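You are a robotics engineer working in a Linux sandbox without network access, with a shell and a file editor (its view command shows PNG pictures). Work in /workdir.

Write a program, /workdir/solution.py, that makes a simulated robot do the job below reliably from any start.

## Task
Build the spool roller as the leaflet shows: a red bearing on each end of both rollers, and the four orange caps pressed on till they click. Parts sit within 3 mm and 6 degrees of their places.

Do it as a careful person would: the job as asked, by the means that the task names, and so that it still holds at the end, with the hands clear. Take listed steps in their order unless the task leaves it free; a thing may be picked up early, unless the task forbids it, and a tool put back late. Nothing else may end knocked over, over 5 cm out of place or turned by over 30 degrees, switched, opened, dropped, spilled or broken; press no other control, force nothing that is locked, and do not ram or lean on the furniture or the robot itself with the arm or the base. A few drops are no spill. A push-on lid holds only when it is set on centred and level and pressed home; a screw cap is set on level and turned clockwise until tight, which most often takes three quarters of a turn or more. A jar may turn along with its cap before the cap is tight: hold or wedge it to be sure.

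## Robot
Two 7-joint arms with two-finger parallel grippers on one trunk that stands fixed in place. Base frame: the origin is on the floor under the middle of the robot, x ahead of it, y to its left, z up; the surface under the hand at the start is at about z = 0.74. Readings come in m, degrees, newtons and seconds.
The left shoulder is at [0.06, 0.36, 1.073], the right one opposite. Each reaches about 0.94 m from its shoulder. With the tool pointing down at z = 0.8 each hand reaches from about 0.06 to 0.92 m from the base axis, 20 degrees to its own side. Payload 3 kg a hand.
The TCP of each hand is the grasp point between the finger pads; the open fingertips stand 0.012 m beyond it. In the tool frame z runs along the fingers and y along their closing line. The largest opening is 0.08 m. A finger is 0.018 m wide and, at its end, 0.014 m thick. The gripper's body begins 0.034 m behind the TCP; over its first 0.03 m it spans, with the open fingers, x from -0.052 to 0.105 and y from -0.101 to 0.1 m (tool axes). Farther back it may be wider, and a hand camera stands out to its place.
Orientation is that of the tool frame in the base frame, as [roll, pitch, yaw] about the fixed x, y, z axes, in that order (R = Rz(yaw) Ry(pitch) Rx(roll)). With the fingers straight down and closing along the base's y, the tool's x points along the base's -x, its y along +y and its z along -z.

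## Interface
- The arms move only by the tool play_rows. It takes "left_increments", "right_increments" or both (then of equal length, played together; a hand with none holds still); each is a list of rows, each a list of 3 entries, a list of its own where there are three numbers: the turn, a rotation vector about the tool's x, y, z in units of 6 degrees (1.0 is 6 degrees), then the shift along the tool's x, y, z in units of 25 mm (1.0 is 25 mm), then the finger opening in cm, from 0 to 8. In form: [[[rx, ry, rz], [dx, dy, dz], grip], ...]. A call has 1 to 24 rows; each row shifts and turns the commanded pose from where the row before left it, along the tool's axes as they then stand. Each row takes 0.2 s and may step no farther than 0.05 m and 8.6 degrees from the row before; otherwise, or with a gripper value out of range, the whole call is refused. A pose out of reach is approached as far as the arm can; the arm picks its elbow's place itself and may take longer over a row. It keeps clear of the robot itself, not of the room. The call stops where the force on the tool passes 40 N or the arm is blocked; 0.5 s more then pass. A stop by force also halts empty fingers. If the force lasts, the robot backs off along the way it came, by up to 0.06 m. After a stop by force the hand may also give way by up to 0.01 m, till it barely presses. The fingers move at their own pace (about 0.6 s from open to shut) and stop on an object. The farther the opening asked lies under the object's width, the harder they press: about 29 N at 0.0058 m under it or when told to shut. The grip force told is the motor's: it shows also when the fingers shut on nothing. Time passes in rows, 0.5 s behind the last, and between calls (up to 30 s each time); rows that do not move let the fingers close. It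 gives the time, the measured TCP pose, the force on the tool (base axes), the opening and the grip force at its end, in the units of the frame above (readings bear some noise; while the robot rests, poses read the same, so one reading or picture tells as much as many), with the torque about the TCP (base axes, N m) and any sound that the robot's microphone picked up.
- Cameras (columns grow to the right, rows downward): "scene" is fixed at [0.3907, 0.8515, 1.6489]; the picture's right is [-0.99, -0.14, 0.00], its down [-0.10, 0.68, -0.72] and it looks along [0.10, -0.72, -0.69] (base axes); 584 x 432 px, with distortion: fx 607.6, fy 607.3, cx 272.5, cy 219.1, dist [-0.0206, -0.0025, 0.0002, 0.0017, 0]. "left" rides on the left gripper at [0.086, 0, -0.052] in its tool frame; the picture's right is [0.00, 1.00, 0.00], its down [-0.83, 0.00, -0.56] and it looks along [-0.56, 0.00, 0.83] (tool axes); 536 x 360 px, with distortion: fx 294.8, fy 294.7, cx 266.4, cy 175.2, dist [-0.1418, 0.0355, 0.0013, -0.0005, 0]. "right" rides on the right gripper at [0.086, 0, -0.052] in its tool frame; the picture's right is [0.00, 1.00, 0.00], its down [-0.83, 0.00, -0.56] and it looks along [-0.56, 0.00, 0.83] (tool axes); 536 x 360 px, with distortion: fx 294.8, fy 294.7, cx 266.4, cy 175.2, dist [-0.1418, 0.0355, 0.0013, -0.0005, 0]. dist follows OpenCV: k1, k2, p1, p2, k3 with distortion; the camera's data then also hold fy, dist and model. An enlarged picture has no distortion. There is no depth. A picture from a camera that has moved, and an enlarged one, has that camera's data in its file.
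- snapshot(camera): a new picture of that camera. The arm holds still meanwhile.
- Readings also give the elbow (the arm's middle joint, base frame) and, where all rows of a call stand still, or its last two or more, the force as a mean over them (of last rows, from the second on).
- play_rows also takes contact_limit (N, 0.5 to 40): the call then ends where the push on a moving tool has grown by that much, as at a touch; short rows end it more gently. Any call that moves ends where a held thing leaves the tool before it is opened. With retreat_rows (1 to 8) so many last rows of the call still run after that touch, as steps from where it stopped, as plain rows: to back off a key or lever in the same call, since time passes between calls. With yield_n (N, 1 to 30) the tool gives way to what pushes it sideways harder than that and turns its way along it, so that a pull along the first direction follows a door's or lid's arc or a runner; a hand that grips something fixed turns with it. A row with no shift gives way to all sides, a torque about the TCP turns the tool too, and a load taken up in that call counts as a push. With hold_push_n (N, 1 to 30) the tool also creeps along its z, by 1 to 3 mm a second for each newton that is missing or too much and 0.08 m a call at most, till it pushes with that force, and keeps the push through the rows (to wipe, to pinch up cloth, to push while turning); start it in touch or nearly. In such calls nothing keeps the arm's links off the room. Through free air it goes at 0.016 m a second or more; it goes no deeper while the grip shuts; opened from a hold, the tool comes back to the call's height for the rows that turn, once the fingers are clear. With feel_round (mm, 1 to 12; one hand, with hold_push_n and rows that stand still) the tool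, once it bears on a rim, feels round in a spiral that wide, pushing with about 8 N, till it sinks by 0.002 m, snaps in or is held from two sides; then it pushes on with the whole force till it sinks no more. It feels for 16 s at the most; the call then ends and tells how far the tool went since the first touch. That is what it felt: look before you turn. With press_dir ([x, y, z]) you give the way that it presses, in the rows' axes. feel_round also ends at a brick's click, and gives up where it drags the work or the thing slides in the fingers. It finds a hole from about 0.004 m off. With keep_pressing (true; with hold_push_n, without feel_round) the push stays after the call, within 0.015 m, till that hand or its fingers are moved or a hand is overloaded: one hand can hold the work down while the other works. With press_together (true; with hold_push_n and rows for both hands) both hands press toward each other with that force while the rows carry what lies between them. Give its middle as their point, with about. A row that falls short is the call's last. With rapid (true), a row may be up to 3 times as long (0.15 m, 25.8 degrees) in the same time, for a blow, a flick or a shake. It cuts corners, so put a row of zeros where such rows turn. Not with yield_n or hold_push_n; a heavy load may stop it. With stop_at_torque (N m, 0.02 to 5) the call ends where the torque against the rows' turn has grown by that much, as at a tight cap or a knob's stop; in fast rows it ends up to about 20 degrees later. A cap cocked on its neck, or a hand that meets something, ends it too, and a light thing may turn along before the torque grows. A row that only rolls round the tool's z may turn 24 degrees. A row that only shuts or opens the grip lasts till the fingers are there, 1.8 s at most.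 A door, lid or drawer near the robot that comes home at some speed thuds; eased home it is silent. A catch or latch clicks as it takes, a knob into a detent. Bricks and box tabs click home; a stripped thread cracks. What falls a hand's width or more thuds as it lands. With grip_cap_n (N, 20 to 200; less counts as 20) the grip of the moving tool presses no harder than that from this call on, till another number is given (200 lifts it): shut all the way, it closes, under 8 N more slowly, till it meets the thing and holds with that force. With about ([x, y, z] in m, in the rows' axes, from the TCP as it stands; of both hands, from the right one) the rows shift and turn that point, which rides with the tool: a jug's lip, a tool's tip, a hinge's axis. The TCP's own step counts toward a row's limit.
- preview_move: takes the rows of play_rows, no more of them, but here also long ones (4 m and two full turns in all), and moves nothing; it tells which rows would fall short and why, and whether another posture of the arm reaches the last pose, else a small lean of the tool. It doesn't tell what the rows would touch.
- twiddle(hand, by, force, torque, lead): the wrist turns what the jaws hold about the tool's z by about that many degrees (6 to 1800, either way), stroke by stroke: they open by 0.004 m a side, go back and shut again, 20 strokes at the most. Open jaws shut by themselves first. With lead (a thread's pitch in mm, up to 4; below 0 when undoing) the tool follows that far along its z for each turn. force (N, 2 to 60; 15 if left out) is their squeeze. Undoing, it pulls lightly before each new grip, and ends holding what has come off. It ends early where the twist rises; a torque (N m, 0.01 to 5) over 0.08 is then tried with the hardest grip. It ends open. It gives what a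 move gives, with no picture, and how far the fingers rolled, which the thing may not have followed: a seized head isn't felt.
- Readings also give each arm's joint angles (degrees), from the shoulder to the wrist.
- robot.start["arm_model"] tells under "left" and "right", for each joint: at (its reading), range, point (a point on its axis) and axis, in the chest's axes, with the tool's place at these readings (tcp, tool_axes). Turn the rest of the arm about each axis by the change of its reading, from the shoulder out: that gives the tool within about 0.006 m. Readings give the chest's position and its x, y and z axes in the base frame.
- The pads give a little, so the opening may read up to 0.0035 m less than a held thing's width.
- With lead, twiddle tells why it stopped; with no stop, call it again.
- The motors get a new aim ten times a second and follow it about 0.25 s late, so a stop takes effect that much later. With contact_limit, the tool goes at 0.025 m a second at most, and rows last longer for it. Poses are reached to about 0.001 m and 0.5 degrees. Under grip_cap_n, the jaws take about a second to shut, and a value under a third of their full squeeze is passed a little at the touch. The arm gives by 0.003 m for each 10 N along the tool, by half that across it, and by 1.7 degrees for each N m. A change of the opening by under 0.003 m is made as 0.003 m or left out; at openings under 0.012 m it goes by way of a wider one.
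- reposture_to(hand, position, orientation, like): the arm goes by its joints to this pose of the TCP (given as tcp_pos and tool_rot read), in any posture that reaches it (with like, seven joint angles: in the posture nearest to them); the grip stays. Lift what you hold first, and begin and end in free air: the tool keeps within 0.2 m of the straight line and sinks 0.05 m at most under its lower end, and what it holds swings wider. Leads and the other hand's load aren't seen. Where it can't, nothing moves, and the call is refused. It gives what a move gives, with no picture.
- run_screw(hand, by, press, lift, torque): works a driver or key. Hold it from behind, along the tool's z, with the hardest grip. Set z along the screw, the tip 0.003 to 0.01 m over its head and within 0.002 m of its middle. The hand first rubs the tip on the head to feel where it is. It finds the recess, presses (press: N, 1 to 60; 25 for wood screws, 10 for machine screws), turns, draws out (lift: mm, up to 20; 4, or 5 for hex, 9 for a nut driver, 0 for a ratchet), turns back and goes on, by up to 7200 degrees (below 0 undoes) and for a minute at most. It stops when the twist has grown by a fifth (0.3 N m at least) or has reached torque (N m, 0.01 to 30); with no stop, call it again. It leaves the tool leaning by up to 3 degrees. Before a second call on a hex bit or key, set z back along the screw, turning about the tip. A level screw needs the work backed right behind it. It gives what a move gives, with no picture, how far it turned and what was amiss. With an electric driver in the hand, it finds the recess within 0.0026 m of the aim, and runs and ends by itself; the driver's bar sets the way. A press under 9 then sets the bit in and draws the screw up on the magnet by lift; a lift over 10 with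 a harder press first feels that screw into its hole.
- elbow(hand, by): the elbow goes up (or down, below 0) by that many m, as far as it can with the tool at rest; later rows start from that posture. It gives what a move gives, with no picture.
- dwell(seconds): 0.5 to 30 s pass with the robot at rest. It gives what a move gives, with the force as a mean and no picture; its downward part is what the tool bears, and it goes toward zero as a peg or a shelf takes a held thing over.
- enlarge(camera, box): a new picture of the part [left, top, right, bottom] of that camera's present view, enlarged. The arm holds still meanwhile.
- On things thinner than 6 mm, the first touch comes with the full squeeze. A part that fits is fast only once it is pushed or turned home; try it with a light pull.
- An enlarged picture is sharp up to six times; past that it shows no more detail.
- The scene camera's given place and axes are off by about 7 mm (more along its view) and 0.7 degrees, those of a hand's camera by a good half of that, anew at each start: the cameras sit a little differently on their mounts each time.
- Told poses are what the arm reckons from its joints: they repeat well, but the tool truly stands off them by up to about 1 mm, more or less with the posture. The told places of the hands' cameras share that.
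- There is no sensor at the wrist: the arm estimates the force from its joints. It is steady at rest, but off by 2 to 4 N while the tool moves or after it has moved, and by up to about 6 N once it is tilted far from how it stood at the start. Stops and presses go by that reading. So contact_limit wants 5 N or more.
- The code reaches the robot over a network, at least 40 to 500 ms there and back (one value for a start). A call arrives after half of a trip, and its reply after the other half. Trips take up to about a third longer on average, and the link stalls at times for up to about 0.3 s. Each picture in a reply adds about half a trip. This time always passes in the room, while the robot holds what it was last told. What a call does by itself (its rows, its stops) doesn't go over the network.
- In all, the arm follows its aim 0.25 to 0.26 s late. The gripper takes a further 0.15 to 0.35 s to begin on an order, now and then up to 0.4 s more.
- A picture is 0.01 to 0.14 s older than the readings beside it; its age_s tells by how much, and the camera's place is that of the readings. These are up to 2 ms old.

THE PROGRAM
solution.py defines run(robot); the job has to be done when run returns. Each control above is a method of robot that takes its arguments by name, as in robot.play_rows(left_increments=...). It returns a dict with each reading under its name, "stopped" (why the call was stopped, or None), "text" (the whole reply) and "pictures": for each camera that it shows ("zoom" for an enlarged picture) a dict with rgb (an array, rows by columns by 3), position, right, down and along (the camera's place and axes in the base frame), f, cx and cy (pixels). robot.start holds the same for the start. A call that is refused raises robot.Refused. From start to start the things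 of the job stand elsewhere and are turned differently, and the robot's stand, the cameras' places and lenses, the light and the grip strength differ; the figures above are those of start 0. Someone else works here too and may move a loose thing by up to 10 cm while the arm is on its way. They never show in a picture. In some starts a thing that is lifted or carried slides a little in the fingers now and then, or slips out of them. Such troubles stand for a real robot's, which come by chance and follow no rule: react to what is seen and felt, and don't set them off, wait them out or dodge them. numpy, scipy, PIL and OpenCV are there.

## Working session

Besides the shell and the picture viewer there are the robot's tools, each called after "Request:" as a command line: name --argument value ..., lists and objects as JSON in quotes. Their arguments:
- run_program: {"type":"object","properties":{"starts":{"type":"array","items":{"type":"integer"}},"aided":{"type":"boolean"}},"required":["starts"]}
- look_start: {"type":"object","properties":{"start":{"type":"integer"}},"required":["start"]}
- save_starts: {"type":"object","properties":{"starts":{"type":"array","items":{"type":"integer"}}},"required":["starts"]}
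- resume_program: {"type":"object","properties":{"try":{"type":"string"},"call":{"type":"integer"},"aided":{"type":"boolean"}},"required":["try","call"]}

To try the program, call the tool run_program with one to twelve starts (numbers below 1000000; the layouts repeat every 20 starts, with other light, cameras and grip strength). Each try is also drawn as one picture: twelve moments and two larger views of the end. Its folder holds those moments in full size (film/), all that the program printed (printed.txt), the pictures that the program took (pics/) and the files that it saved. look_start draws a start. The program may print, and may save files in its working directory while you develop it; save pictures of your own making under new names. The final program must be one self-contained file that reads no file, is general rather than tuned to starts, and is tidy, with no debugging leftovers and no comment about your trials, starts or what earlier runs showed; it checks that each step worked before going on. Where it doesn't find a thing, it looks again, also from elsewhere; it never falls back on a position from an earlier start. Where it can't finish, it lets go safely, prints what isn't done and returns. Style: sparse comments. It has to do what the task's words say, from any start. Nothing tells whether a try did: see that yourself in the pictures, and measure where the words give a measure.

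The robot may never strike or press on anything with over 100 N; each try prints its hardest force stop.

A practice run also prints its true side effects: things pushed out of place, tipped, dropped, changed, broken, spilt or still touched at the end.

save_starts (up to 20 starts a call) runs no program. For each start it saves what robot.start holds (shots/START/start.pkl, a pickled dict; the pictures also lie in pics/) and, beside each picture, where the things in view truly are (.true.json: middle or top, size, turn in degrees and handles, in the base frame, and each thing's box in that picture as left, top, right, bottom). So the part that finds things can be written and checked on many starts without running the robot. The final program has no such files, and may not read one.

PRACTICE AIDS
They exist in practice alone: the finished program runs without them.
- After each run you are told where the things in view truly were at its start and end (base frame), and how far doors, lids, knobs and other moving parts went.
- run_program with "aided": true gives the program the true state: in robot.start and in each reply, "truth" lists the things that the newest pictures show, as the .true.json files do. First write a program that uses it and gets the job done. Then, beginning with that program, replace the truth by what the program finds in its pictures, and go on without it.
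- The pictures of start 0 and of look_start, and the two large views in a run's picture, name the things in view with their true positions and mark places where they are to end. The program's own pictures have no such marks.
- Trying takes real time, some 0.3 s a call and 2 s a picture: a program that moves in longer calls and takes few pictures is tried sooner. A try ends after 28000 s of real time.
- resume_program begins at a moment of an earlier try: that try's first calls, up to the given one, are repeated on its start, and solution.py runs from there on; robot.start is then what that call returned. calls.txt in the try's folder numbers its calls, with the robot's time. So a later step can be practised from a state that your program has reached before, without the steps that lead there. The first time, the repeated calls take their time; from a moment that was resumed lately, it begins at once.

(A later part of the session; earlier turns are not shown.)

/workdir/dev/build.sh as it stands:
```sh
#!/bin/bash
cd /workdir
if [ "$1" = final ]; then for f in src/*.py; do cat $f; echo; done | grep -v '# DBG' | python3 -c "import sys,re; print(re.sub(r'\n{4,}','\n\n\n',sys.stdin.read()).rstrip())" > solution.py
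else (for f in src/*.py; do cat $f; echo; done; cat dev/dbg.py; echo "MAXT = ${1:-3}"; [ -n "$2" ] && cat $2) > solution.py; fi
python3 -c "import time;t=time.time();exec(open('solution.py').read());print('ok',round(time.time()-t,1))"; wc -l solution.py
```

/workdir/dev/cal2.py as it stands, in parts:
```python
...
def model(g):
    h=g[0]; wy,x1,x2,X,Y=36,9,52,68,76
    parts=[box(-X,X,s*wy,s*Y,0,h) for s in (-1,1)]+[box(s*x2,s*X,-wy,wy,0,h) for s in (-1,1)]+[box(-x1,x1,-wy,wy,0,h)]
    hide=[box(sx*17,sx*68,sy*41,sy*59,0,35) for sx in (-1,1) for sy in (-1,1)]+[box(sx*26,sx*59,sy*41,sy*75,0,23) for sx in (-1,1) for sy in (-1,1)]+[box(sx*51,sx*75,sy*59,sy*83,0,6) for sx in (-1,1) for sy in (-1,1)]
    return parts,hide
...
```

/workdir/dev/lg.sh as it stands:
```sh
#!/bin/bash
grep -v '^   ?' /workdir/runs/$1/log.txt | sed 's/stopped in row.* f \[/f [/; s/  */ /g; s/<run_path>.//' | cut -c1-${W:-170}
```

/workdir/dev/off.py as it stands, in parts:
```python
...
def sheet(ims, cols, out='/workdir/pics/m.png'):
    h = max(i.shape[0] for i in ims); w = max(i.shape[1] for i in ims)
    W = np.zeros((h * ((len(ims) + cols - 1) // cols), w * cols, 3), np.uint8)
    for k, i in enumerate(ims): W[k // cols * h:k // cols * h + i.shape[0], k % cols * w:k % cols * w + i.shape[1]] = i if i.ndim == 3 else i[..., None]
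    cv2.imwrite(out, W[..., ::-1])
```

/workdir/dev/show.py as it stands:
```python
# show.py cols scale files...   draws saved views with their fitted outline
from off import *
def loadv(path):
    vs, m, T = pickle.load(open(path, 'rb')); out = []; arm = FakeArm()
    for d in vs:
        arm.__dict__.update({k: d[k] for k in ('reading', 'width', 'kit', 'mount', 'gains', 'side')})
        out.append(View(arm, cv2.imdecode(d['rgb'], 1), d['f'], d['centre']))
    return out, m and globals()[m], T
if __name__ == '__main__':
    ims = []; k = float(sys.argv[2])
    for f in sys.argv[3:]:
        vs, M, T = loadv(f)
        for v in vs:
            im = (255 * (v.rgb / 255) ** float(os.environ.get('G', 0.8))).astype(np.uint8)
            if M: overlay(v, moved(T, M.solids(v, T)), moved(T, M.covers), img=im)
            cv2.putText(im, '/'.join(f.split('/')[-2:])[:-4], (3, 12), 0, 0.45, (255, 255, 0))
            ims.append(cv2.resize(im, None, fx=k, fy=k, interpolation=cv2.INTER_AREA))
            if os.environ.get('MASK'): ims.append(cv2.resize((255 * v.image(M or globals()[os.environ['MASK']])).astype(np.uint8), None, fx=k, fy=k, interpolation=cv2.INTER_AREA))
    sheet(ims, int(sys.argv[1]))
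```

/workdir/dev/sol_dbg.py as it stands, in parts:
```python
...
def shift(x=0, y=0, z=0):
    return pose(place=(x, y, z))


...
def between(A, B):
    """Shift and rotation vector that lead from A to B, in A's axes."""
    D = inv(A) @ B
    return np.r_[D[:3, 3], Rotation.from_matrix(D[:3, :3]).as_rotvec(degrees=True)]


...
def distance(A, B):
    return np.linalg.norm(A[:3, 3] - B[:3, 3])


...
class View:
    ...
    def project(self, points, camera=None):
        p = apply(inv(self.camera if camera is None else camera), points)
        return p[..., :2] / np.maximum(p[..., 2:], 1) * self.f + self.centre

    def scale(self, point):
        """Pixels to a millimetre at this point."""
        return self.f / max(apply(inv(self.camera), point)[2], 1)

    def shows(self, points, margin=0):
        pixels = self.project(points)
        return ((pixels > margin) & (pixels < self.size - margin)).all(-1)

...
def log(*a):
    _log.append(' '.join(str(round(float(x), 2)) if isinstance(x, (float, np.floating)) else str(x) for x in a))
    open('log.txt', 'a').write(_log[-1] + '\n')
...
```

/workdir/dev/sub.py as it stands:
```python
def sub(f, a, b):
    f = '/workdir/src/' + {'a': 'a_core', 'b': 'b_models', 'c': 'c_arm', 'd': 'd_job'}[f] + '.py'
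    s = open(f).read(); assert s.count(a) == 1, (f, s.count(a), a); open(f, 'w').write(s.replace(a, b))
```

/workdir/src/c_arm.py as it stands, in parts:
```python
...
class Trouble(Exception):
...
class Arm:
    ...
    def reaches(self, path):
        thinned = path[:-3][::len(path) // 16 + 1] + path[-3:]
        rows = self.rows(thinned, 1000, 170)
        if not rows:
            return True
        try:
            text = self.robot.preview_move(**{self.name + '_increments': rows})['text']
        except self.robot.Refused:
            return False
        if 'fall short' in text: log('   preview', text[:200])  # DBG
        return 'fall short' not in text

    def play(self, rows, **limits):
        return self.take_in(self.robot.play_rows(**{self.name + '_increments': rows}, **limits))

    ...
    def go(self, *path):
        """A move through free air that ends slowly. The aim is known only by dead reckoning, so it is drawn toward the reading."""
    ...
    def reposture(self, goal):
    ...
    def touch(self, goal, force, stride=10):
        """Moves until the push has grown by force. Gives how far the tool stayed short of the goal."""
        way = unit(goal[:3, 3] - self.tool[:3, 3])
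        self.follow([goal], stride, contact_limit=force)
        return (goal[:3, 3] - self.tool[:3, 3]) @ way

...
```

```bash
cd /workdir && for d in runs/02[0569]_*; do grep -v '^   ?\|preview' $d/log.txt | grep -A1 'pass at' | grep 'in hand' | sed 's/[][]/ /g' | awk -v d=$(basename $d) '{print $1, d, $4, $6, $8, $10}'; done > /tmp/p.txt; for a in left right; do echo $a n=$(grep -c "^$a" /tmp/p.txt); grep "^$a" /tmp/p.txt | awk '$5>3||$5<-3||$3>1.5||$3<-1.5||$4>1.5||$4<-1.5'; done; echo "all other in-hand outliers"; for d in runs/02[0569]_*; do grep -v '^   ?\|preview' $d/log.txt | awk '/pass at/{p=1;next} /grip/{g=$3} /in hand/{if(!p)print g, $0; p=0}' | sed 's/[][]/ /g' | awk -v d=$(basename $d) '$9>6||$9<-6||$5>2.5||$5<-2.5||$7>2.5||$7<-2.5{print d,$1,$2,$5,$7,$9,$11}'; done; ls runs/029_start601/v*hand* | tr '\n' ' '
```

```text
left n=78
left 020_start113 0.2 -1.58 -0.5 0.98
left 025_start418 1.11 -1.79 0.23 0.96
left 026_start513 0.71 -1.66 0.24 0.96
left 026_start515 0.7 -1.99 -0.16 0.96
left 029_start603 2.08 -0.26 4.5 0.96
left 029_start613 1.54 -1.05 0.66 0.97
left 029_start614 0.56 -0.55 3.47 0.96
right n=78
right 020_start100 2.24 -1.61 2.46 0.94
right 020_start100 1.86 0.49 6.16 0.95
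right 020_start107 -0.61 2.25 15.61 0.98
right 025_start405 17. 0.45 12.93 0.3
right 025_start409 1.07 -1.54 0.05 0.95
right 025_start409 1.03 -1.65 0.1 0.96
right 026_start500 0.86 -1.67 0.09 0.95
right 026_start506 0.94 -1.64 0.01 0.97
right 026_start519 0.47 5.17 40.82 0.99
right 029_start601 15.26 -16.08 24.77 0.74
right 029_start601 0.54 -1.79 0.19 0.95
right 029_start603 0.54 -1.51 0.01 0.95
right 029_start611 -1.91 9.63 44.59 1.0
all other in-hand outliers
020_start107 bearing left -1.51 3.21 2.39 1.0
020_start116 bearing left -4.54 5.45 3.22 1.0
020_start117 bearing left -4.44 5.28 2.19 1.0
025_start405 bearing left -0.61 3.58 2.17 1.0
026_start506 bearing right -0.51 2.78 1.37 1.0
026_start506 cap left 2.33 3.67 2.96 1.0
029_start603 cap right 2.72 6.03 2.74 0.98
029_start606 roller left 3.7 -4.52 2.6 1.0
029_start614 cap left 3.68 0.88 0.71 1.0
runs/029_start601/v006_hand.pkl runs/029_start601/v010_hand.pkl runs/029_start601/v014_hand.pkl runs/029_start601/v018_hand.pkl runs/029_start601/v022_hand.pkl runs/029_start601/v026_hand.pkl runs/029_start601/v029_hand.pkl runs/029_start601/v036_hand.pkl runs/029_start601/v038_hand.pkl runs/029_start601/v042_hand.pkl runs/029_start601/v044_hand.pkl runs/029_start601/v050_hand.pkl runs/029_start601/v052_hand.pkl runs/029_start601/v058_hand.pkl runs/029_start601/v063_hand.pkl 
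```

```bash
cd /workdir && grep -v '^   ?' runs/029_start611/log.txt | grep -n "t 3[0-9][0-9]\|t 4[0-9][0-9]\|pass at\|TROUBLE" | cut -c1-60,200-300; awk '$2>395 && $2<440' runs/029_start611/calls.txt | sed 's/ s /:/; s/play_rows/p/; s/preview_move/PV/; s/enlarge/E/' | tr '\n' ';'; python3 dev/show.py 2 0.8 runs/029_start601/v036_hand.pkl runs/029_start601/v042_hand.pkl runs/029_start601/v029_hand.pkl runs/029_start601/v038_hand.pkl
```

```text
86:pass at -39.93 190 [6.6, 14.1, 16.1, 146.4, 89.9, 37.0, -
103:pass at -39.02 190 [58.8, 21.1, -58.2, 149.7, 82.8, 63.8
119:pass at -39.02 190 [27.3, 12.3, -26.9, 149.9, 75.4, 53.0
126:right heard None stop stopped in row 2 (right hand): it 
128:right heard snap stop stopped in row 8 (right hand): the33.7
138:right heard None stop stopped in row 5 (right hand): the
139:TROUBLE <run_path>.Trouble: a cap slipped out of the rig
153:pass at -39.93 190 [35.6, 12.0, -13.2, 146.9, 90.8, 43.4
155:TROUBLE <run_path>.Trouble: the cap has turned in the fi
163:pass at -39.93 190 [-36.1, 21.6, 58.8, 147.5, 79.9, 24.2
284 396.2:p;285 397.3:p;286 398.2:p;287 399.6:p;288 402.5:p;289 402.5:E;290 405.0:p;291 405.0:E;292 405.1:E;293 405.2:E;294 405.3:E;295 409.0:p;296 409.1:E;297 409.1:E;298 409.2:E;299 409.3:E;300 412.6:PV;301 418.2:p;302 420.7:p;303 420.8:E;304 422.2:p;305 423.9:p;306 425.6:p;307 426.9:p;308 427.1:PV;309 432.3:p;310 432.3:PV;311 436.9:p;312 436.9:E;
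```

View /workdir/pics/m.png

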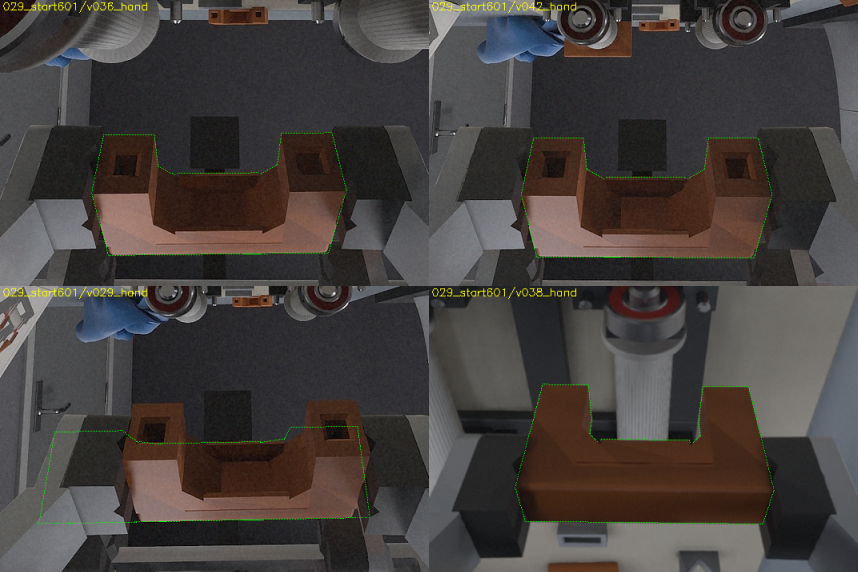

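```bash
cd /workdir && W=200 dev/lg.sh 029_start601 | grep -v 'sees\|bare\|truth' | grep -B7 -A1 -m1 TROUBLE;  W=200 dev/lg.sh 029_start601 | grep -v 'sees\|bare\|truth' | grep -B14 -A3 'TROUBLE.*cannot reach'; cat > solution.py <<'E'
import cv2
def run(robot):
    z = robot.enlarge(camera='right', box=[130, 90, 400, 270])['pictures']['zoom']
    cv2.imwrite('z.png', z['rgb'][..., ::-1])
E
```

```text
=== filled bearing -1 -1
plan right cap [-120.17 -219.09 6.3 ] cost 1.5 1.0 lean 0 twist 70
right recheck [ 0.56 0.04 -0.4 0.21 0.53 0.04] 0.99 0.88
right at grasp [-4.73 5.66 -0.39 -0.49 -1.5 0.38]
right grip cap w 47.7 for 48
pass at 10.0 190 [-113.6, -41.9, 104.7, 148.1, 85.4, 87.7, -162.9]
right in hand [ 15.26 -0.14 -16.08 0.32 24.77 0.07] 0.74
TROUBLE Trouble: the cap leaves no room for the other hand
plan right cap [ 2.61 -207.95 6.3 ] cost 1.0 1.0 lean 0 twist 18
right recheck [ 0.67 -0.85 1.7 5.22 0.25 0.68] 0.86 0.98
right at grasp [ 0.42 -0.21 0.19 0.2 0.08 0.29]
right grip cap w 47.9 for 48
right lay down [ -85. -136.18 8.14] lean 30.09
plan right cap [ -84.54 -130.21 6.3 ] cost 1.0 1.0 lean 0 twist 15
right recheck [ 0.42 0.07 -0.04 0.43 -0.17 0.02] 0.98 0.83
right at grasp [-0.4 0.27 -0.29 0.3 -0.2 0.03]
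right grip cap w 47.7 for 48
pass at 10.0 190 [-109.4, -52.1, 100.0, 147.6, 89.6, 96.5, -162.9]
right in hand [ 0.27 1.08 -0.79 0.01 0.16 0.22] 0.95
left grip cap w 47.3 for 48
left go error [-36.06 15.45 -15.58 0.04 -13.16 -0.3 ]
left go error [-36.26 15.35 -15.57 0.04 -13.16 -0.3 ]
left go error [-36.26 15.35 -15.57 0.04 -13.16 -0.3 ]
TROUBLE Trouble: the left arm cannot reach its goal
left lay down [-85. 130. 6.5] lean 0.25
plan left cap [-84.54 129.77 12.4 ] cost 0.5 0.0 lean 0 twist -15
left recheck [ 0.03 -0.36 -0.11 -0.18 -0.16 -0.15] 0.97 0.95
```

Request:
resume_program --try "029_start611" --call 309

```text
start 611: the program ran to its end; ended at 432 s after 1 calls; force stops 0; side effects: roller cap2 is still touched; picture: runs/030_start611/film.png
truly, at the start (base frame, m): white roller middle [0.56, 0.275, 0.771], turned -177.0 degrees; white roller middle [0.56, -0.135, 0.771], turned -177.0 degrees; red ball bearing middle [0.485, 0.22, 0.765], turned -179.0 degrees; red ball bearing middle [0.485, 0.3, 0.765], turned -179.0 degrees; red ball bearing middle [0.485, -0.08, 0.765], turned -179.0 degrees; red ball bearing middle [0.485, -0.16, 0.765], turned -179.0 degrees; orange bearing cap middle [0.386, 0.205, 0.758], turned -5.0 degrees; orange bearing cap middle [0.394, 0.364, 0.758], turned 1.0 degrees; orange bearing cap middle [0.334, -0.084, 0.746], turned 169.0 degrees; orange bearing cap middle [0.39, -0.193, 0.758], turned 20.0 degrees; black roller frame middle [0.48, 0.07, 0.769], turned -90.0 degrees; spool roller kit board middle [0.48, 0.07, 0.753], turned -90.0 degrees; blue cloth middle [0.664, 0.515, 0.763], its own corners [[0.587, 0.539, 0.741], [0.594, 0.426, 0.747], [0.741, 0.549, 0.741], [0.648, 0.577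, 0.758]], 21% lying open
truly, at the end (base frame, m): white roller middle [0.438, 0.07, 0.78], turned 180.0 degrees; white roller middle [0.522, 0.071, 0.78], turned 0.0 degrees; red ball bearing middle [0.522, 0.119, 0.78], turned 0.0 degrees; red ball bearing middle [0.438, 0.119, 0.78], turned -50.0 degrees; red ball bearing middle [0.522, 0.021, 0.78], turned 179.0 degrees; red ball bearing middle [0.438, 0.02, 0.78], turned -2.0 degrees; orange bearing cap middle [0.522, 0.02, 0.787], turned 90.0 degrees; orange bearing cap middle [0.438, 0.02, 0.787], turned 90.0 degrees; orange bearing cap middle [0.44, -0.106, 0.831], turned -133.0 degrees; orange bearing cap middle [0.522, 0.119, 0.787], turned -90.0 degrees; black roller frame middle [0.48, 0.07, 0.769], turned -90.0 degrees; spool roller kit board middle [0.48, 0.07, 0.753], turned -90.0 degrees; blue cloth middle [0.664, 0.515, 0.763], its own corners [[0.587, 0.539, 0.741], [0.594, 0.426, 0.747], [0.741, 0.549, 0.741], [0.648, 0.577, 0.758]], 21% lying open; leaflet middle [0.761, 0.162, 0.873], turned -101.0 degrees
```

Request:
resume_program --try "029_start611" --call 307

```text
start 611: the program ran to its end; ended at 427 s after 1 calls; force stops 0; side effects: roller cap2 is still touched; picture: runs/031_start611/film.png
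truly, at the start (base frame, m): white roller middle [0.56, 0.275, 0.771], turned -177.0 degrees; white roller middle [0.56, -0.135, 0.771], turned -177.0 degrees; red ball bearing middle [0.485, 0.22, 0.765], turned -179.0 degrees; red ball bearing middle [0.485, 0.3, 0.765], turned -179.0 degrees; red ball bearing middle [0.485, -0.08, 0.765], turned -179.0 degrees; red ball bearing middle [0.485, -0.16, 0.765], turned -179.0 degrees; orange bearing cap middle [0.386, 0.205, 0.758], turned -5.0 degrees; orange bearing cap middle [0.394, 0.364, 0.758], turned 1.0 degrees; orange bearing cap middle [0.334, -0.084, 0.746], turned 169.0 degrees; orange bearing cap middle [0.39, -0.193, 0.758], turned 20.0 degrees; black roller frame middle [0.48, 0.07, 0.769], turned -90.0 degrees; spool roller kit board middle [0.48, 0.07, 0.753], turned -90.0 degrees; blue cloth middle [0.664, 0.515, 0.763], its own corners [[0.587, 0.539, 0.741], [0.594, 0.426, 0.747], [0.741, 0.549, 0.741], [0.648, 0.577, 0.758]], 21% lying open
truly, at the end (base frame, m): white roller middle [0.438, 0.07, 0.78], turned 180.0 degrees; white roller middle [0.522, 0.071, 0.78], turned 0.0 degrees; red ball bearing middle [0.522, 0.119, 0.78], turned 0.0 degrees; red ball bearing middle [0.438, 0.119, 0.78], turned -50.0 degrees; orange bearing cap middle [0.522, 0.02, 0.787], turned 90.0 degrees; orange bearing cap middle [0.438, 0.02, 0.787], turned 90.0 degrees; orange bearing cap middle [0.401, -0.113, 0.778], turned 159.0 degrees; orange bearing cap middle [0.522, 0.119, 0.787], turned -90.0 degrees; black roller frame middle [0.48, 0.07, 0.769], turned -90.0 degrees; spool roller kit board middle [0.48, 0.07, 0.753], turned -90.0 degrees; blue cloth middle [0.664, 0.515, 0.763], its own corners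 [[0.587, 0.539, 0.741], [0.594, 0.426, 0.747], [0.741, 0.549, 0.741], [0.648, 0.577, 0.758]], 21% lying open; leaflet middle [0.761, 0.162, 0.873], turned -101.0 degrees
```

```bash
cd /workdir && cp dev/sol_dbg.py solution.py; python3 -c "
import cv2,numpy as np
cv2.imwrite('pics/m.png', cv2.resize(np.hstack([cv2.imread(f'runs/{r}_start611/z.png') for r in ('031','030')]),None,fx=.8,fy=.8))"
```

```text
(no output)
```

View /workdir/pics/m.png

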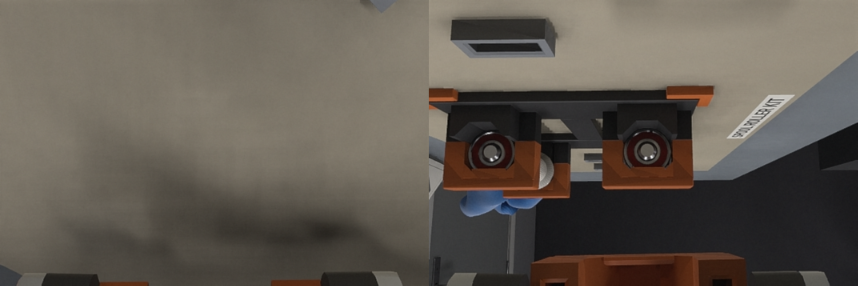

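```bash
cd /workdir && cat runs/02[0569]_*/log.txt | grep 'at grasp' | sed 's/[][]/ /g' | awk '{d=sqrt($4*$4+$5*$5+$6*$6); printf "%.1f\n", d}' | sort -n | uniq -c | tail -12 | tr '\n' ';'; echo; cat runs/02[569]_*/log.txt | grep 'pass at' | sed 's/[][,]//g' | awk '{a=$5<0?-$5:$5; b=$7<0?-$7:$7; m=a>b?a:b; print int(m/20)*20}' | sort -n | uniq -c | tr '\n' ';'; echo; grep -c "go error" runs/02[569]_*/log.txt | grep -v ':0'; grep -c "reposture" runs/02[569]_*/log.txt | grep -v ':0'; python3 - <<'E'
import re
L=[l.split() for l in open('/workdir/runs/029_start601/calls.txt')]
s=''.join({'play_rows':'p','enlarge':'E','preview_move':'V','reposture_to':'R'}[l[-1]] for l in L)
for m in re.finditer('Ep{9,}V',s): print(m.start()+1, m.group(), [l[1] for l in L[m.start():m.end()]])
E
```

```text
     75 0.5;     92 0.6;     64 0.7;     56 0.8;     29 0.9;     20 1.0;      8 1.1;      3 1.2;      3 1.3;      3 1.4;      1 4.5;      1 7.4;
     21 0;     36 20;     26 40;     24 60;      8 80;     18 100;      5 120;      1 140;
runs/025_start401/log.txt:2
runs/025_start404/log.txt:2
runs/025_start405/log.txt:2
runs/025_start410/log.txt:1
runs/025_start414/log.txt:6
runs/025_start416/log.txt:1
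runs/026_start500/log.txt:1
runs/026_start503/log.txt:1
runs/026_start506/log.txt:1
runs/026_start507/log.txt:2
runs/026_start511/log.txt:1
runs/026_start513/log.txt:2
runs/029_start600/log.txt:1
runs/029_start601/log.txt:3
runs/029_start603/log.txt:1
runs/029_start608/log.txt:1
runs/029_start611/log.txt:1
runs/029_start613/log.txt:1
runs/029_start618/log.txt:3
runs/029_start619/log.txt:1
runs/025_start409/log.txt:1
runs/025_start414/log.txt:1
runs/026_start503/log.txt:2
runs/026_start514/log.txt:1
runs/026_start517/log.txt:2
385 EppppppppppV ['637.6', '639.3', '640.7', '642.6', '643.9', '645.8', '647.0', '650.0', '653.7', '654.6', '655.5', '656.5']
```

```bash
cd /workdir && grep -h -B1 "go error" runs/02[569]_*/log.txt | grep -v '^--' | grep -v "^   ?" | awk '/go error/{print prev, "||", $0} {prev=$1" "$2" "$3}' | sed 's/  */ /g' | cut -c1-120 | sort | head -40; grep -h 'at grasp' runs/02[0569]_*/log.txt -H | sed 's/[][]/ /g' | awk '{d=sqrt($4*$4+$5*$5+$6*$6); if(d>2)print}' | sed 's/  */ /g'; cp solution.py dev/sol_dbg.py; cat > solution.py <<'E'
def run(robot):
    print([l for l in robot.start['text'].splitlines() if 'joint' in l or 'tcp' in l or 'rot' in l or 'short' in l or 'row' in l])
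E
```

```text
left go error || left go error [-36.26 15.35 -15.57 0.04 -13.16 -0.3 ]
left go error || left go error [-36.26 15.35 -15.57 0.04 -13.16 -0.3 ]
left grip cap || left go error [-36.06 15.45 -15.58 0.04 -13.16 -0.3 ]
left sees cap || right go error [-0.07 2.35 2.58 -0.17 0. -0.38]
pass at -39.8 || left go error [-1.27 -3.51 -1.81 0.37 -0.2 0.27]
pass at -39.93 || left go error [ 0.46 -2.98 0.05 -0.05 0.2 0.15]
pass at -40.2 || left go error [ 3.07 -0.98 0.78 0.22 0.3 -0.18]
pass at -70 || left go error [-0.09 -4.89 0.87 0.18 -0.1 0.27]
pass at -70 || left go error [-1.02 -2.65 -1.98 0.26 0.2 -0.04]
pass at -70 || left go error [-1.38 -3.48 -0.24 0.04 -0.1 0.04]
pass at -70 || left go error [-1.57 -5.19 -0.76 0.39 -0.1 0.29]
pass at -70 || left go error [-2.06 1.44 -2.44 -0.41 -0.1 -0.11]
pass at -70 || left go error [-2.59 0.91 -1.3 -0.35 -0.2 0.25]
pass at -70 || right go error [ 2.65 0.32 1.71 -0.01 0.6 -0.01]
pass at -70 || right go error [ 4.02 0.85 1.74 0.01 0.2 -0.19]
pass at -70 || right go error [-0.57 3.65 0.26 -0.14 -0.2 -0.54]
pass at -70 || right go error [-0.95 3.72 -0.54 -0.21 -0.1 -0.01]
pass at -70 || right go error [-1.1 -3.47 -0.78 0.2 -0.2 0.3 ]
pass at -70 || right go error [-3.01 -1.56 -2.01 0.42 -0.2 0.12]
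pass at -70.0 || right go error [ 1.51 2.42 1.59 -0.06 0.3 0.04]
pass at -70.0 || right go error [-1.2 3.92 0.27 -0.27 -0. -0.37]
pass at 9.84 || right go error [-2.46 0.7 -2.21 0.06 -0.5 0.16]
pass at 9.89 || left go error [-0.17 -4.13 0.45 0.22 0.1 0.42]
plan left cap || left go error [-2.18 -1.19 1.9 0.1 0. 0.32]
plan right bearing || right go error [-1.08 3.89 -0.23 -0.3 -0.25 -0.21]
right go error || right go error [ 0.39 2.51 -2.32 -0.1 0.12 0.01]
right go error || right go error [ 0.69 2.71 -2.32 -0.3 0.12 0.11]
right go error || right go error [ 2.21 -0.39 -2. 0.1 -0.1 0.18]
right go error || right go error [-1.8 -3.9 -2.13 0.7 0.02 -0.19]
right go error || right go error [-2.1 -4.1 -2.23 0.3 -0.28 -0.09]
right lay down || right go error [ 0.79 2.91 -2.42 -0.2 0.12 0.11]
right lay down || right go error [ 0.91 -0.18 -4.6 0. -0.1 -0.02]
right lay down || right go error [-2.1 -4.2 -2.33 0.6 -0.28 0.01]
right offset cap || left go error [-0.87 -1.23 -2.8 -0.01 -0.3 0.05]
runs/025_start401/log.txt:right at grasp -2.97 3.35 0.06 -0.8 -0.3 0.49 
runs/029_start601/log.txt:right at grasp -4.73 5.66 -0.39 -0.49 -1.5 0.38 
```

Request:
resume_program --try "029_start601" --call 393

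```text
start 601: the program ran to its end; ended at 654 s after 0 calls; force stops 0; side effects: roller cap0 is still touched; picture: runs/032_start601/film.png
truly, at the start (base frame, m): white roller middle [0.51, 0.075, 0.771], turned -178.0 degrees; white roller middle [0.51, -0.335, 0.771], turned -178.0 degrees; red ball bearing middle [0.435, 0.02, 0.765], turned 180.0 degrees; red ball bearing middle [0.435, 0.1, 0.765], turned 180.0 degrees; red ball bearing middle [0.435, -0.28, 0.765], turned 180.0 degrees; red ball bearing middle [0.435, -0.36, 0.765], turned 180.0 degrees; orange bearing cap middle [0.296, -0.131, 0.753], turned 179.0 degrees; orange bearing cap middle [0.417, 0.176, 0.758], turned 96.0 degrees; orange bearing cap middle [0.334, -0.289, 0.758], turned -88.0 degrees; orange bearing cap middle [0.31, -0.349, 0.758], turned 170.0 degrees; leaflet middle [0.716, -0.126, 0.873], turned -95.0 degrees; blue cloth middle [0.614, 0.315, 0.763], its own corners [[0.537, 0.339, 0.741], [0.544, 0.226, 0.747], [0.691, 0.349, 0.741], [0.598, 0.377, 0.758]], 21% lying open; black roller frame middle [0.43, -0.13, 0.769], turned -90.0 degrees; spool roller kit board middle [0.43, -0.13, 0.753], turned -90.0 degrees
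truly, at the end (base frame, m): white roller middle [0.388, -0.129, 0.78], turned 180.0 degrees; white roller middle [0.471, -0.129, 0.78], turned 0.0 degrees; red ball bearing middle [0.387, -0.178, 0.78], turned -170.0 degrees; red ball bearing middle [0.471, -0.179, 0.78], turned 152.0 degrees; orange bearing cap middle [0.404, -0.219, 0.847], turned -90.0 degrees; orange bearing cap middle [0.472, -0.179, 0.787], turned 90.0 degrees; orange bearing cap middle [0.472, -0.08, 0.787], turned -90.0 degrees; orange bearing cap middle [0.388, -0.08, 0.787], turned -90.0 degrees; black roller frame middle [0.43, -0.129, 0.769], turned -90.0 degrees; spool roller kit board middle [0.43, -0.13, 0.753], turned -90.0 degrees; leaflet middle [0.716, -0.126, 0.873], turned -95.0 degrees
['left_tcp_pos: [0.4042, -0.2159, 0.8591]', 'left_tool_rot: [-179.7, 13.3, 90.6]', 'left_joint angles: [1.8, 62.3, 65.4, 103.5, -66.2, 48.9, 3.9]', 'left hand out of reach, approached as far as the arm can: row 7 (row 7: the arm would meet the other arm; short by 0.019 m and 6.0 degrees)', 'right_tcp_pos: [0.4001, -0.5599, 1.0194]', 'right_tool_rot: [179.9, 0.1, -135.0]', 'right_joint angles: [-111.4, -75.0, 67.0, 144.5, 62.8, 90.7, -124.1]', "left joints allow a turn about the tool's z of: [210.0, -10.0]"]
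```

```bash
cd /workdir/dev && python3 - <<'E'
from sub import sub
sub('d', '''            if arm.flipped or distance(arm.tool, home) > 5:
''', '''            if arm.flipped or abs(arm.joints[0]) > 75 or distance(arm.tool, home) > 5:
''')
sub('c', '''            self.aim = self.reading
            raise Trouble(f'the {self.name} arm cannot change its posture')
''', '''            self.aim = self.reading
            log('reposture refused')  # DBG
''')
sub('c', '''    def reposture(self, goal):
''', '''    def reposture(self, goal):
        """Goes to the goal in a posture like the one at the start, if there is a way."""
''')
sub('c', '''            self.aim = self.reading
            log('reposture refused')  # DBG
''', '''            self.aim = self.reading
            log('reposture refused')  # DBG
        log('   to', self.joints)  # DBG
''')
sub('d', '''        short = arm.touch(tool, 8)
        log(arm.name, 'at grasp', between(tool, arm.tool))  # DBG
        if short > 2.5:
            arm.go(tool @ shift(z=-30))
            raise Trouble(f'something is in the way of the fingers at a {part.model.name}')
''', '''        arm.touch(tool, 8)
        log(arm.name, 'at grasp', between(tool, arm.tool))  # DBG
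        if distance(tool, arm.tool) > 2.7:
            raise Trouble(f'the {arm.name} hand does not get around a {part.model.name}')
''')
E
cd ..; sed -i "s/^DROPS = .*/DROPS = {'roller': 1, 'bearing': 1}; KINDS = ('roller', 'bearing')/" dev/x_drop.py; dev/build.sh 14 dev/x_drop.py
```

```text
ok 0.9
1511 solution.py
```

Request:
run_program --starts '[700,701,704,707,713,719]' --aided true

```text
start 700: the program ran to its end; ended at 365 s after 254 calls; force stops 0; side effects: none; picture: runs/033_start700/film.png
truly, at the start (base frame, m): white roller middle [0.66, 0.125, 0.771], turned -178.0 degrees; white roller middle [0.66, -0.285, 0.771], turned -178.0 degrees; red ball bearing middle [0.585, 0.07, 0.765], turned -180.0 degrees; red ball bearing middle [0.585, 0.15, 0.765], turned -180.0 degrees; red ball bearing middle [0.585, -0.23, 0.765], turned -180.0 degrees; red ball bearing middle [0.585, -0.31, 0.765], turned -180.0 degrees; orange bearing cap middle [0.452, 0.064, 0.757], turned -158.0 degrees; orange bearing cap middle [0.489, 0.222, 0.758], turned 58.0 degrees; orange bearing cap middle [0.537, -0.241, 0.758], turned 161.0 degrees; orange bearing cap middle [0.486, -0.316, 0.758], turned -37.0 degrees; blue cloth middle [0.764, 0.365, 0.763], its own corners [[0.687, 0.388, 0.741], [0.694, 0.276, 0.747], [0.841, 0.399, 0.741], [0.748, 0.426, 0.758]], 21% lying open; black roller frame middle [0.58, -0.08, 0.769], turned -90.0 degrees; spool roller kit board middle [0.58, -0.08, 0.753], turned -90.0 degrees
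truly, at the end (base frame, m): white roller middle [0.622, -0.079, 0.78], turned 180.0 degrees; white roller middle [0.538, -0.078, 0.78], turned -180.0 degrees; red ball bearing middle [0.538, -0.03, 0.78], turned -176.0 degrees; red ball bearing middle [0.622, -0.03, 0.78], turned 177.0 degrees; red ball bearing middle [0.538, -0.128, 0.78], turned 157.0 degrees; red ball bearing middle [0.622, -0.128, 0.78], turned 0.0 degrees; orange bearing cap middle [0.452, 0.064, 0.757], turned -158.0 degrees; orange bearing cap middle [0.489, 0.222, 0.758], turned 59.0 degrees; orange bearing cap middle [0.495, -0.209, 0.758], turned 90.0 degrees; orange bearing cap middle [0.486, -0.316, 0.758], turned -38.0 degrees; blue cloth middle [0.764, 0.365, 0.763], its own corners [[0.687, 0.388, 0.741], [0.694, 0.276, 0.747], [0.841, 0.399, 0.741], [0.748, 0.426, 0.758]], 21% lying open; black roller frame middle [0.58, -0.079, 0.769], turned -90.0 degrees; spool roller kit board middle [0.58, -0.08, 0.753], turned -90.0 degrees
Starting a step over: test drop of a roller.
Starting a step over: test drop of a bearing.
test done

start 701: the program ran to its end; ended at 301 s after 217 calls; force stops 0; side effects: none; picture: runs/033_start701/film.png
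truly, at the start (base frame, m): white roller middle [0.51, 0.075, 0.771], turned -178.0 degrees; white roller middle [0.51, -0.335, 0.771], turned -178.0 degrees; red ball bearing middle [0.435, 0.02, 0.765], turned 180.0 degrees; red ball bearing middle [0.435, 0.1, 0.765], turned 180.0 degrees; red ball bearing middle [0.435, -0.28, 0.765], turned 180.0 degrees; red ball bearing middle [0.435, -0.36, 0.765], turned 180.0 degrees; orange bearing cap middle [0.296, -0.131, 0.753], turned 179.0 degrees; orange bearing cap middle [0.417, 0.176, 0.758], turned 96.0 degrees; orange bearing cap middle [0.334, -0.289, 0.758], turned -88.0 degrees; orange bearing cap middle [0.31, -0.349, 0.758], turned 170.0 degrees; black roller frame middle [0.43, -0.13, 0.769], turned -90.0 degrees; spool roller kit board middle [0.43, -0.13, 0.753], turned -90.0 degrees; leaflet middle [0.716, -0.126, 0.873], turned -95.0 degrees; blue cloth middle [0.614, 0.315, 0.763], its own corners [[0.537, 0.339, 0.741], [0.544, 0.226, 0.747], [0.691, 0.349, 0.741], [0.598, 0.377, 0.758]], 21% lying open
truly, at the end (base frame, m): white roller middle [0.472, -0.13, 0.78], turned 0.0 degrees; white roller middle [0.572, -0.245, 0.754], turned -4.0 degrees; red ball bearing middle [0.435, 0.02, 0.765], turned 176.0 degrees; red ball bearing middle [0.435, 0.1, 0.765], turned 176.0 degrees; red ball bearing middle [0.435, -0.28, 0.765], turned 176.0 degrees; red ball bearing middle [0.435, -0.36, 0.765], turned 176.0 degrees; orange bearing cap middle [0.296, -0.131, 0.753], turned 180.0 degrees; orange bearing cap middle [0.417, 0.176, 0.758], turned 97.0 degrees; orange bearing cap middle [0.334, -0.289, 0.758], turned -89.0 degrees; orange bearing cap middle [0.31, -0.349, 0.758], turned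 170.0 degrees; black roller frame middle [0.43, -0.13, 0.769], turned -90.0 degrees; spool roller kit board middle [0.43, -0.13, 0.753], turned -90.0 degrees; leaflet middle [0.716, -0.126, 0.873], turned -95.0 degrees; blue cloth middle [0.614, 0.315, 0.763], its own corners [[0.537, 0.339, 0.741], [0.544, 0.226, 0.747], [0.691, 0.349, 0.741], [0.598, 0.377, 0.758]], 21% lying open
Starting a step over: test drop of a roller.
Starting a step over: no roller can be grasped.
Starting a step over: no roller can be grasped.
Starting a step over: no roller can be grasped.
Starting a step over: no roller can be grasped.
Starting a step over: no roller can be grasped.
Starting a step over: no roller can be grasped.
gave up the work makes no headway

start 704: the program ran to its end; ended at 299 s after 217 calls; force stops 0; side effects: none; picture: runs/033_start704/film.png
truly, at the start (base frame, m): white roller middle [0.61, 0.275, 0.771], turned -178.0 degrees; white roller middle [0.61, -0.135, 0.771], turned -178.0 degrees; red ball bearing middle [0.535, 0.22, 0.765], turned 180.0 degrees; red ball bearing middle [0.535, 0.3, 0.765], turned 180.0 degrees; red ball bearing middle [0.535, -0.08, 0.765], turned 180.0 degrees; red ball bearing middle [0.535, -0.16, 0.765], turned 180.0 degrees; orange bearing cap middle [0.451, 0.187, 0.758], turned 21.0 degrees; orange bearing cap middle [0.442, 0.327, 0.758], turned -132.0 degrees; orange bearing cap middle [0.481, -0.095, 0.758], turned -151.0 degrees; orange bearing cap middle [0.487, -0.209, 0.758], turned 12.0 degrees; leaflet middle [0.795, -0.01, 0.873], turned -93.0 degrees; blue cloth middle [0.714, 0.515, 0.763], its own corners [[0.637, 0.538, 0.741], [0.644, 0.426, 0.747], [0.791, 0.549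, 0.741], [0.698, 0.576, 0.758]], 21% lying open; black roller frame middle [0.53, 0.07, 0.769], turned -90.0 degrees; spool roller kit board middle [0.53, 0.07, 0.753], turned -90.0 degrees
truly, at the end (base frame, m): white roller middle [0.572, 0.07, 0.78], turned 0.0 degrees; white roller middle [0.67, -0.019, 0.754], turned -1.0 degrees; red ball bearing middle [0.535, 0.22, 0.765], turned 178.0 degrees; red ball bearing middle [0.535, 0.3, 0.765], turned 178.0 degrees; red ball bearing middle [0.535, -0.08, 0.765], turned 178.0 degrees; red ball bearing middle [0.535, -0.16, 0.765], turned 178.0 degrees; orange bearing cap middle [0.451, 0.187, 0.758], turned 21.0 degrees; orange bearing cap middle [0.442, 0.327, 0.758], turned -133.0 degrees; orange bearing cap middle [0.481, -0.095, 0.758], turned -152.0 degrees; orange bearing cap middle [0.487, -0.209, 0.758], turned 12.0 degrees; leaflet middle [0.795, -0.01, 0.873], turned -93.0 degrees; blue cloth middle [0.714, 0.515, 0.763], its own corners [[0.637, 0.538, 0.741], [0.644, 0.426, 0.747], [0.791, 0.549, 0.741], [0.698, 0.576, 0.758]], 21% lying open; black roller frame middle [0.53, 0.07, 0.769], turned -90.0 degrees; spool roller kit board middle [0.53, 0.07, 0.753], turned -90.0 degrees
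Starting a step over: test drop of a roller.
Starting a step over: no roller can be grasped.
Starting a step over: no roller can be grasped.
Starting a step over: no roller can be grasped.
Starting a step over: no roller can be grasped.
Starting a step over: no roller can be grasped.
Starting a step over: no roller can be grasped.
gave up the work makes no headway

start 707: the program ran to its end; ended at 695 s after 379 calls; force stops 0; side effects: none; picture: runs/033_start707/film.png
truly, at the start (base frame, m): white roller middle [0.56, 0.075, 0.771], turned -179.0 degrees; white roller middle [0.56, -0.335, 0.771], turned -179.0 degrees; red ball bearing middle [0.485, 0.02, 0.765], turned 179.0 degrees; red ball bearing middle [0.485, 0.1, 0.765], turned 179.0 degrees; red ball bearing middle [0.485, -0.28, 0.765], turned 179.0 degrees; red ball bearing middle [0.485, -0.36, 0.765], turned 179.0 degrees; orange bearing cap middle [0.387, 0.019, 0.758], turned -164.0 degrees; orange bearing cap middle [0.318, 0.188, 0.746], turned 174.0 degrees; orange bearing cap middle [0.422, -0.294, 0.758], turned -52.0 degrees; orange bearing cap middle [0.441, -0.393, 0.758], turned 107.0 degrees; black roller frame middle [0.48, -0.13, 0.769], turned -90.0 degrees; spool roller kit board middle [0.48, -0.13, 0.753], turned -90.0 degrees; blue cloth middle [0.664, 0.315, 0.763], its own corners [[0.587, 0.339, 0.741], [0.594, 0.226, 0.747], [0.741, 0.349, 0.741], [0.648, 0.377, 0.758]], 21% lying open; leaflet middle [0.766, -0.18, 0.873], turned -80.0 degrees
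truly, at the end (base frame, m): white roller middle [0.438, -0.128, 0.78], turned 0.0 degrees; white roller middle [0.522, -0.128, 0.78], turned 0.0 degrees; red ball bearing middle [0.438, -0.08, 0.78], turned 3.0 degrees; red ball bearing middle [0.536, -0.046, 0.764], turned 110.0 degrees; red ball bearing middle [0.522, -0.178, 0.78], turned -174.0 degrees; red ball bearing middle [0.438, -0.178, 0.78], turned -180.0 degrees; orange bearing cap middle [0.387, 0.019, 0.758], turned -164.0 degrees; orange bearing cap middle [0.318, 0.188, 0.746], turned 174.0 degrees; orange bearing cap middle [0.422, -0.294, 0.758], turned -53.0 degrees; orange bearing cap middle [0.441, -0.393, 0.758], turned 109.0 degrees; black roller frame middle [0.48, -0.129, 0.769], turned -90.0 degrees; spool roller kit board middle [0.48, -0.13, 0.753], turned -90.0 degrees; blue cloth middle [0.664, 0.315, 0.763], its own corners [[0.587, 0.339, 0.741], [0.594, 0.226, 0.747], [0.741, 0.349, 0.741], [0.648, 0.377, 0.758]], 21% lying open; leaflet middle [0.766, -0.18, 0.873], turned -80.0 degrees
Starting a step over: test drop of a roller.
Starting a step over: test drop of a bearing.
Starting a step over: no bearing can be grasped.
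Starting a step over: no bearing can be grasped.
Starting a step over: no bearing can be grasped.
Starting a step over: no bearing can be grasped.
Starting a step over: no bearing can be grasped.
Starting a step over: no bearing can be grasped.
gave up the work makes no headway

start 713: the program ran to its end; ended at 1099 s after 764 calls; force stops 0; side effects: none; picture: runs/033_start713/film.png
truly, at the start (base frame, m): white roller middle [0.61, 0.275, 0.771], turned -179.0 degrees; white roller middle [0.61, -0.135, 0.771], turned -179.0 degrees; red ball bearing middle [0.535, 0.22, 0.765], turned 179.0 degrees; red ball bearing middle [0.535, 0.3, 0.765], turned 179.0 degrees; red ball bearing middle [0.535, -0.08, 0.765], turned 179.0 degrees; red ball bearing middle [0.535, -0.16, 0.765], turned 179.0 degrees; orange bearing cap middle [0.489, 0.198, 0.758], turned 143.0 degrees; orange bearing cap middle [0.397, 0.373, 0.755], turned -179.0 degrees; orange bearing cap middle [0.476, -0.09, 0.758], turned 109.0 degrees; orange bearing cap middle [0.446, -0.188, 0.758], turned -161.0 degrees; black roller frame middle [0.53, 0.07, 0.769], turned -90.0 degrees; blue cloth middle [0.714, 0.515, 0.763], its own corners [[0.637, 0.538, 0.741], [0.644, 0.426, 0.747], [0.791, 0.549, 0.741], [0.698, 0.576, 0.758]], 21% lying open; spool roller kit board middle [0.53, 0.07, 0.753], turned -90.0 degrees; leaflet middle [0.832, 0.054, 0.873], turned -89.0 degrees
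truly, at the end (base frame, m): white roller middle [0.572, 0.07, 0.78], turned 0.0 degrees; white roller middle [0.721, -0.015, 0.754], turned -179.0 degrees; red ball bearing middle [0.535, 0.22, 0.765], turned 177.0 degrees; red ball bearing middle [0.535, 0.3, 0.765], turned 177.0 degrees; red ball bearing middle [0.535, -0.08, 0.765], turned 177.0 degrees; red ball bearing middle [0.535, -0.16, 0.765], turned 177.0 degrees; orange bearing cap middle [0.489, 0.198, 0.758], turned 144.0 degrees; orange bearing cap middle [0.397, 0.373, 0.755], turned -180.0 degrees; orange bearing cap middle [0.476, -0.09, 0.758], turned 110.0 degrees; orange bearing cap middle [0.446, -0.188, 0.758], turned -161.0 degrees; black roller frame middle [0.53, 0.07, 0.769], turned -90.0 degrees; spool roller kit board middle [0.53, 0.07, 0.753], turned -90.0 degrees; blue cloth middle [0.714, 0.515, 0.763], its own corners [[0.637, 0.538, 0.741], [0.644, 0.426, 0.747], [0.791, 0.549, 0.741], [0.698, 0.576, 0.758]], 21% lying open; leaflet middle [0.832, 0.054, 0.873], turned -89.0 degrees
Starting a step over: test drop of a roller.
Starting a step over: no roller was found.
Starting a step over: no roller was found.
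Starting a step over: no roller was found.
Starting a step over: no roller was found.
Starting a step over: no roller was found.
Starting a step over: no roller was found.
gave up the work makes no headway

start 719: the program ran to its end; ended at 1017 s after 765 calls; force stops 0; side effects: none; picture: runs/033_start719/film.png
truly, at the start (base frame, m): white roller middle [0.51, 0.225, 0.771], turned -179.0 degrees; white roller middle [0.51, -0.185, 0.771], turned -179.0 degrees; red ball bearing middle [0.435, 0.17, 0.765], turned 179.0 degrees; red ball bearing middle [0.435, 0.25, 0.765], turned 179.0 degrees; red ball bearing middle [0.435, -0.13, 0.765], turned 179.0 degrees; red ball bearing middle [0.435, -0.21, 0.765], turned 179.0 degrees; orange bearing cap middle [0.299, 0.111, 0.756], turned 155.0 degrees; orange bearing cap middle [0.402, 0.29, 0.758], turned -82.0 degrees; orange bearing cap middle [0.36, -0.13, 0.764], turned -90.0 degrees; orange bearing cap middle [0.34, -0.257, 0.758], turned -147.0 degrees; leaflet middle [0.709, -0.071, 0.873], turned -86.0 degrees; blue cloth middle [0.614, 0.465, 0.763], its own corners [[0.537, 0.489, 0.741], [0.544, 0.376, 0.747], [0.691, 0.499, 0.741], [0.598, 0.527, 0.758]], 21% lying open; black roller frame middle [0.43, 0.02, 0.769], turned -90.0 degrees; spool roller kit board middle [0.43, 0.02, 0.753], turned -90.0 degrees
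truly, at the end (base frame, m): white roller middle [0.593, -0.077, 0.754], turned -176.0 degrees; red ball bearing middle [0.435, -0.21, 0.765], turned 177.0 degrees; orange bearing cap middle [0.34, -0.257, 0.758], turned -148.0 degrees; leaflet middle [0.709, -0.071, 0.873], turned -86.0 degrees; blue cloth middle [0.614, 0.465, 0.763], its own corners [[0.537, 0.489, 0.741], [0.544, 0.376, 0.747], [0.691, 0.499, 0.741], [0.598, 0.527, 0.758]], 21% lying open; spool roller kit board middle [0.43, 0.02, 0.753], turned -90.0 degrees
Starting a step over: test drop of a roller.
Starting a step over: no roller was found.
Starting a step over: no roller was found.
Starting a step over: no roller was found.
Starting a step over: no roller was found.
Starting a step over: no roller was found.
Starting a step over: no roller was found.
gave up the work makes no headway
```

```bash
cd /workdir && W=150 dev/lg.sh 033_start707 | awk '/DROP bearing/{c=1} c' | grep -v 'sees cap' | head -24; grep -h "reposture\|   to \[" runs/033*/log.txt | cut -c1-120 | head -8;  ls runs/033_start707/*survey* | tail -3; python3 - <<'E'
import sys; sys.path.insert(0,'/workdir/dev')
from show import *
ims=[]
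for f in sorted(glob.glob('/workdir/runs/033_start707/v*survey.pkl'))[-2:]:
    vs,_,_=loadv(f)
    for v in vs:
        p=np.array([56,84,11.])
        if v.shows(p,20) and v.arm.side==1:
            u=v.project(p); r=int(45*v.scale(p)); 
            ims.append(cv2.resize(cv2.getRectSubPix(v.rgb.astype(np.uint8),(2*r,2*r),tuple(map(float,u))),(330,330),interpolation=cv2.INTER_CUBIC))
sheet(ims,3)
E
```

```text
DROP bearing [42.6 70.94 81.32]
TROUBLE Trouble: test drop of a bearing
left sees bearing [56.85 77.85 12.21] tilt 89.0 [ 0.9 -6.2 -0.5]
left sees bearing [65.55 83.06 12.98] tilt 89.0 [ 9.6 -1. 0.3]
left sees bearing [58.35 83.96 4.16] tilt 1.0 [ 2.4 -0.1 -8.6]
left sees bearing [ 4.74 150.99 12.96] tilt 89.0 [-0.3 0.9 -0.8]
right sees bearing [ 4.59 -230.68 12.91] tilt 89.0 [ 0.4 -0.4 -0. ]
right sees bearing [ 4.76 -150.74 12.95] tilt 90.0 [ 0.5 -0.5 -0. ]
plan left bearing [ 4.74 150.99 12.96] cost 0.6 0.0 lean 1 twist -16
left recheck [ 0.48 -1.06 0.03 -1.93 2.31 0.61] 0.91 0.87
 truth [ 0.2 -0.1 -0.7]
left at grasp [ 0.23 -0.4 -0.23 0.3 -0.12 -0.05]
left grip bearing w 24.8 for 26
left frame [ 0.35 -0.15 -0.01 0.12] 1.0
left in hand [-0.44 -0.46 -0.19 0.1 2.06 0.13] 1.0
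left bearing short 0.47 [-0.02 -0.01 -0.67 -0.22 -0.12 -0.39]
left push [-41.61 61.65 36.42] [-0.7 -0.4 1. ]
left offset bearing [-0.15 -0.8 0.14 -0.02 0. 0.15] 0.97
=== filled bearing -1 1
plan right bearing [ 4.76 -150.74 12.95] cost 1.6 1.0 lean 0 twist 15
right recheck [-0.11 0.5 0. 1.58 -0.14 -0.12] 0.91 0.87
 truth [ 0.3 0. -0. ]
right at grasp [ 0.57 -0.65 0.1 0.1 0.12 0.13]
right grip bearing w 24.8 for 26
right reposture from [ -28.82 -581.09  268.93] [-138.4, 58.2, 115.2, 146.3, -52.5, 76.3, -34.2]
   to [29.7, -42.3, -57.2, 148.2, -39.2, 64.2, -44.7]
left reposture from [-31.19 540.76 268.47] [-143.3, 50.5, 117.7, 147.1, -46.4, 70.2, -39.1]
   to [25.1, -38.2, -53.5, 148.6, -34.5, 61.4, -48.3]
runs/033_start707/v040_survey.pkl
runs/033_start707/v041_survey.pkl
runs/033_start707/v042_survey.pkl
```

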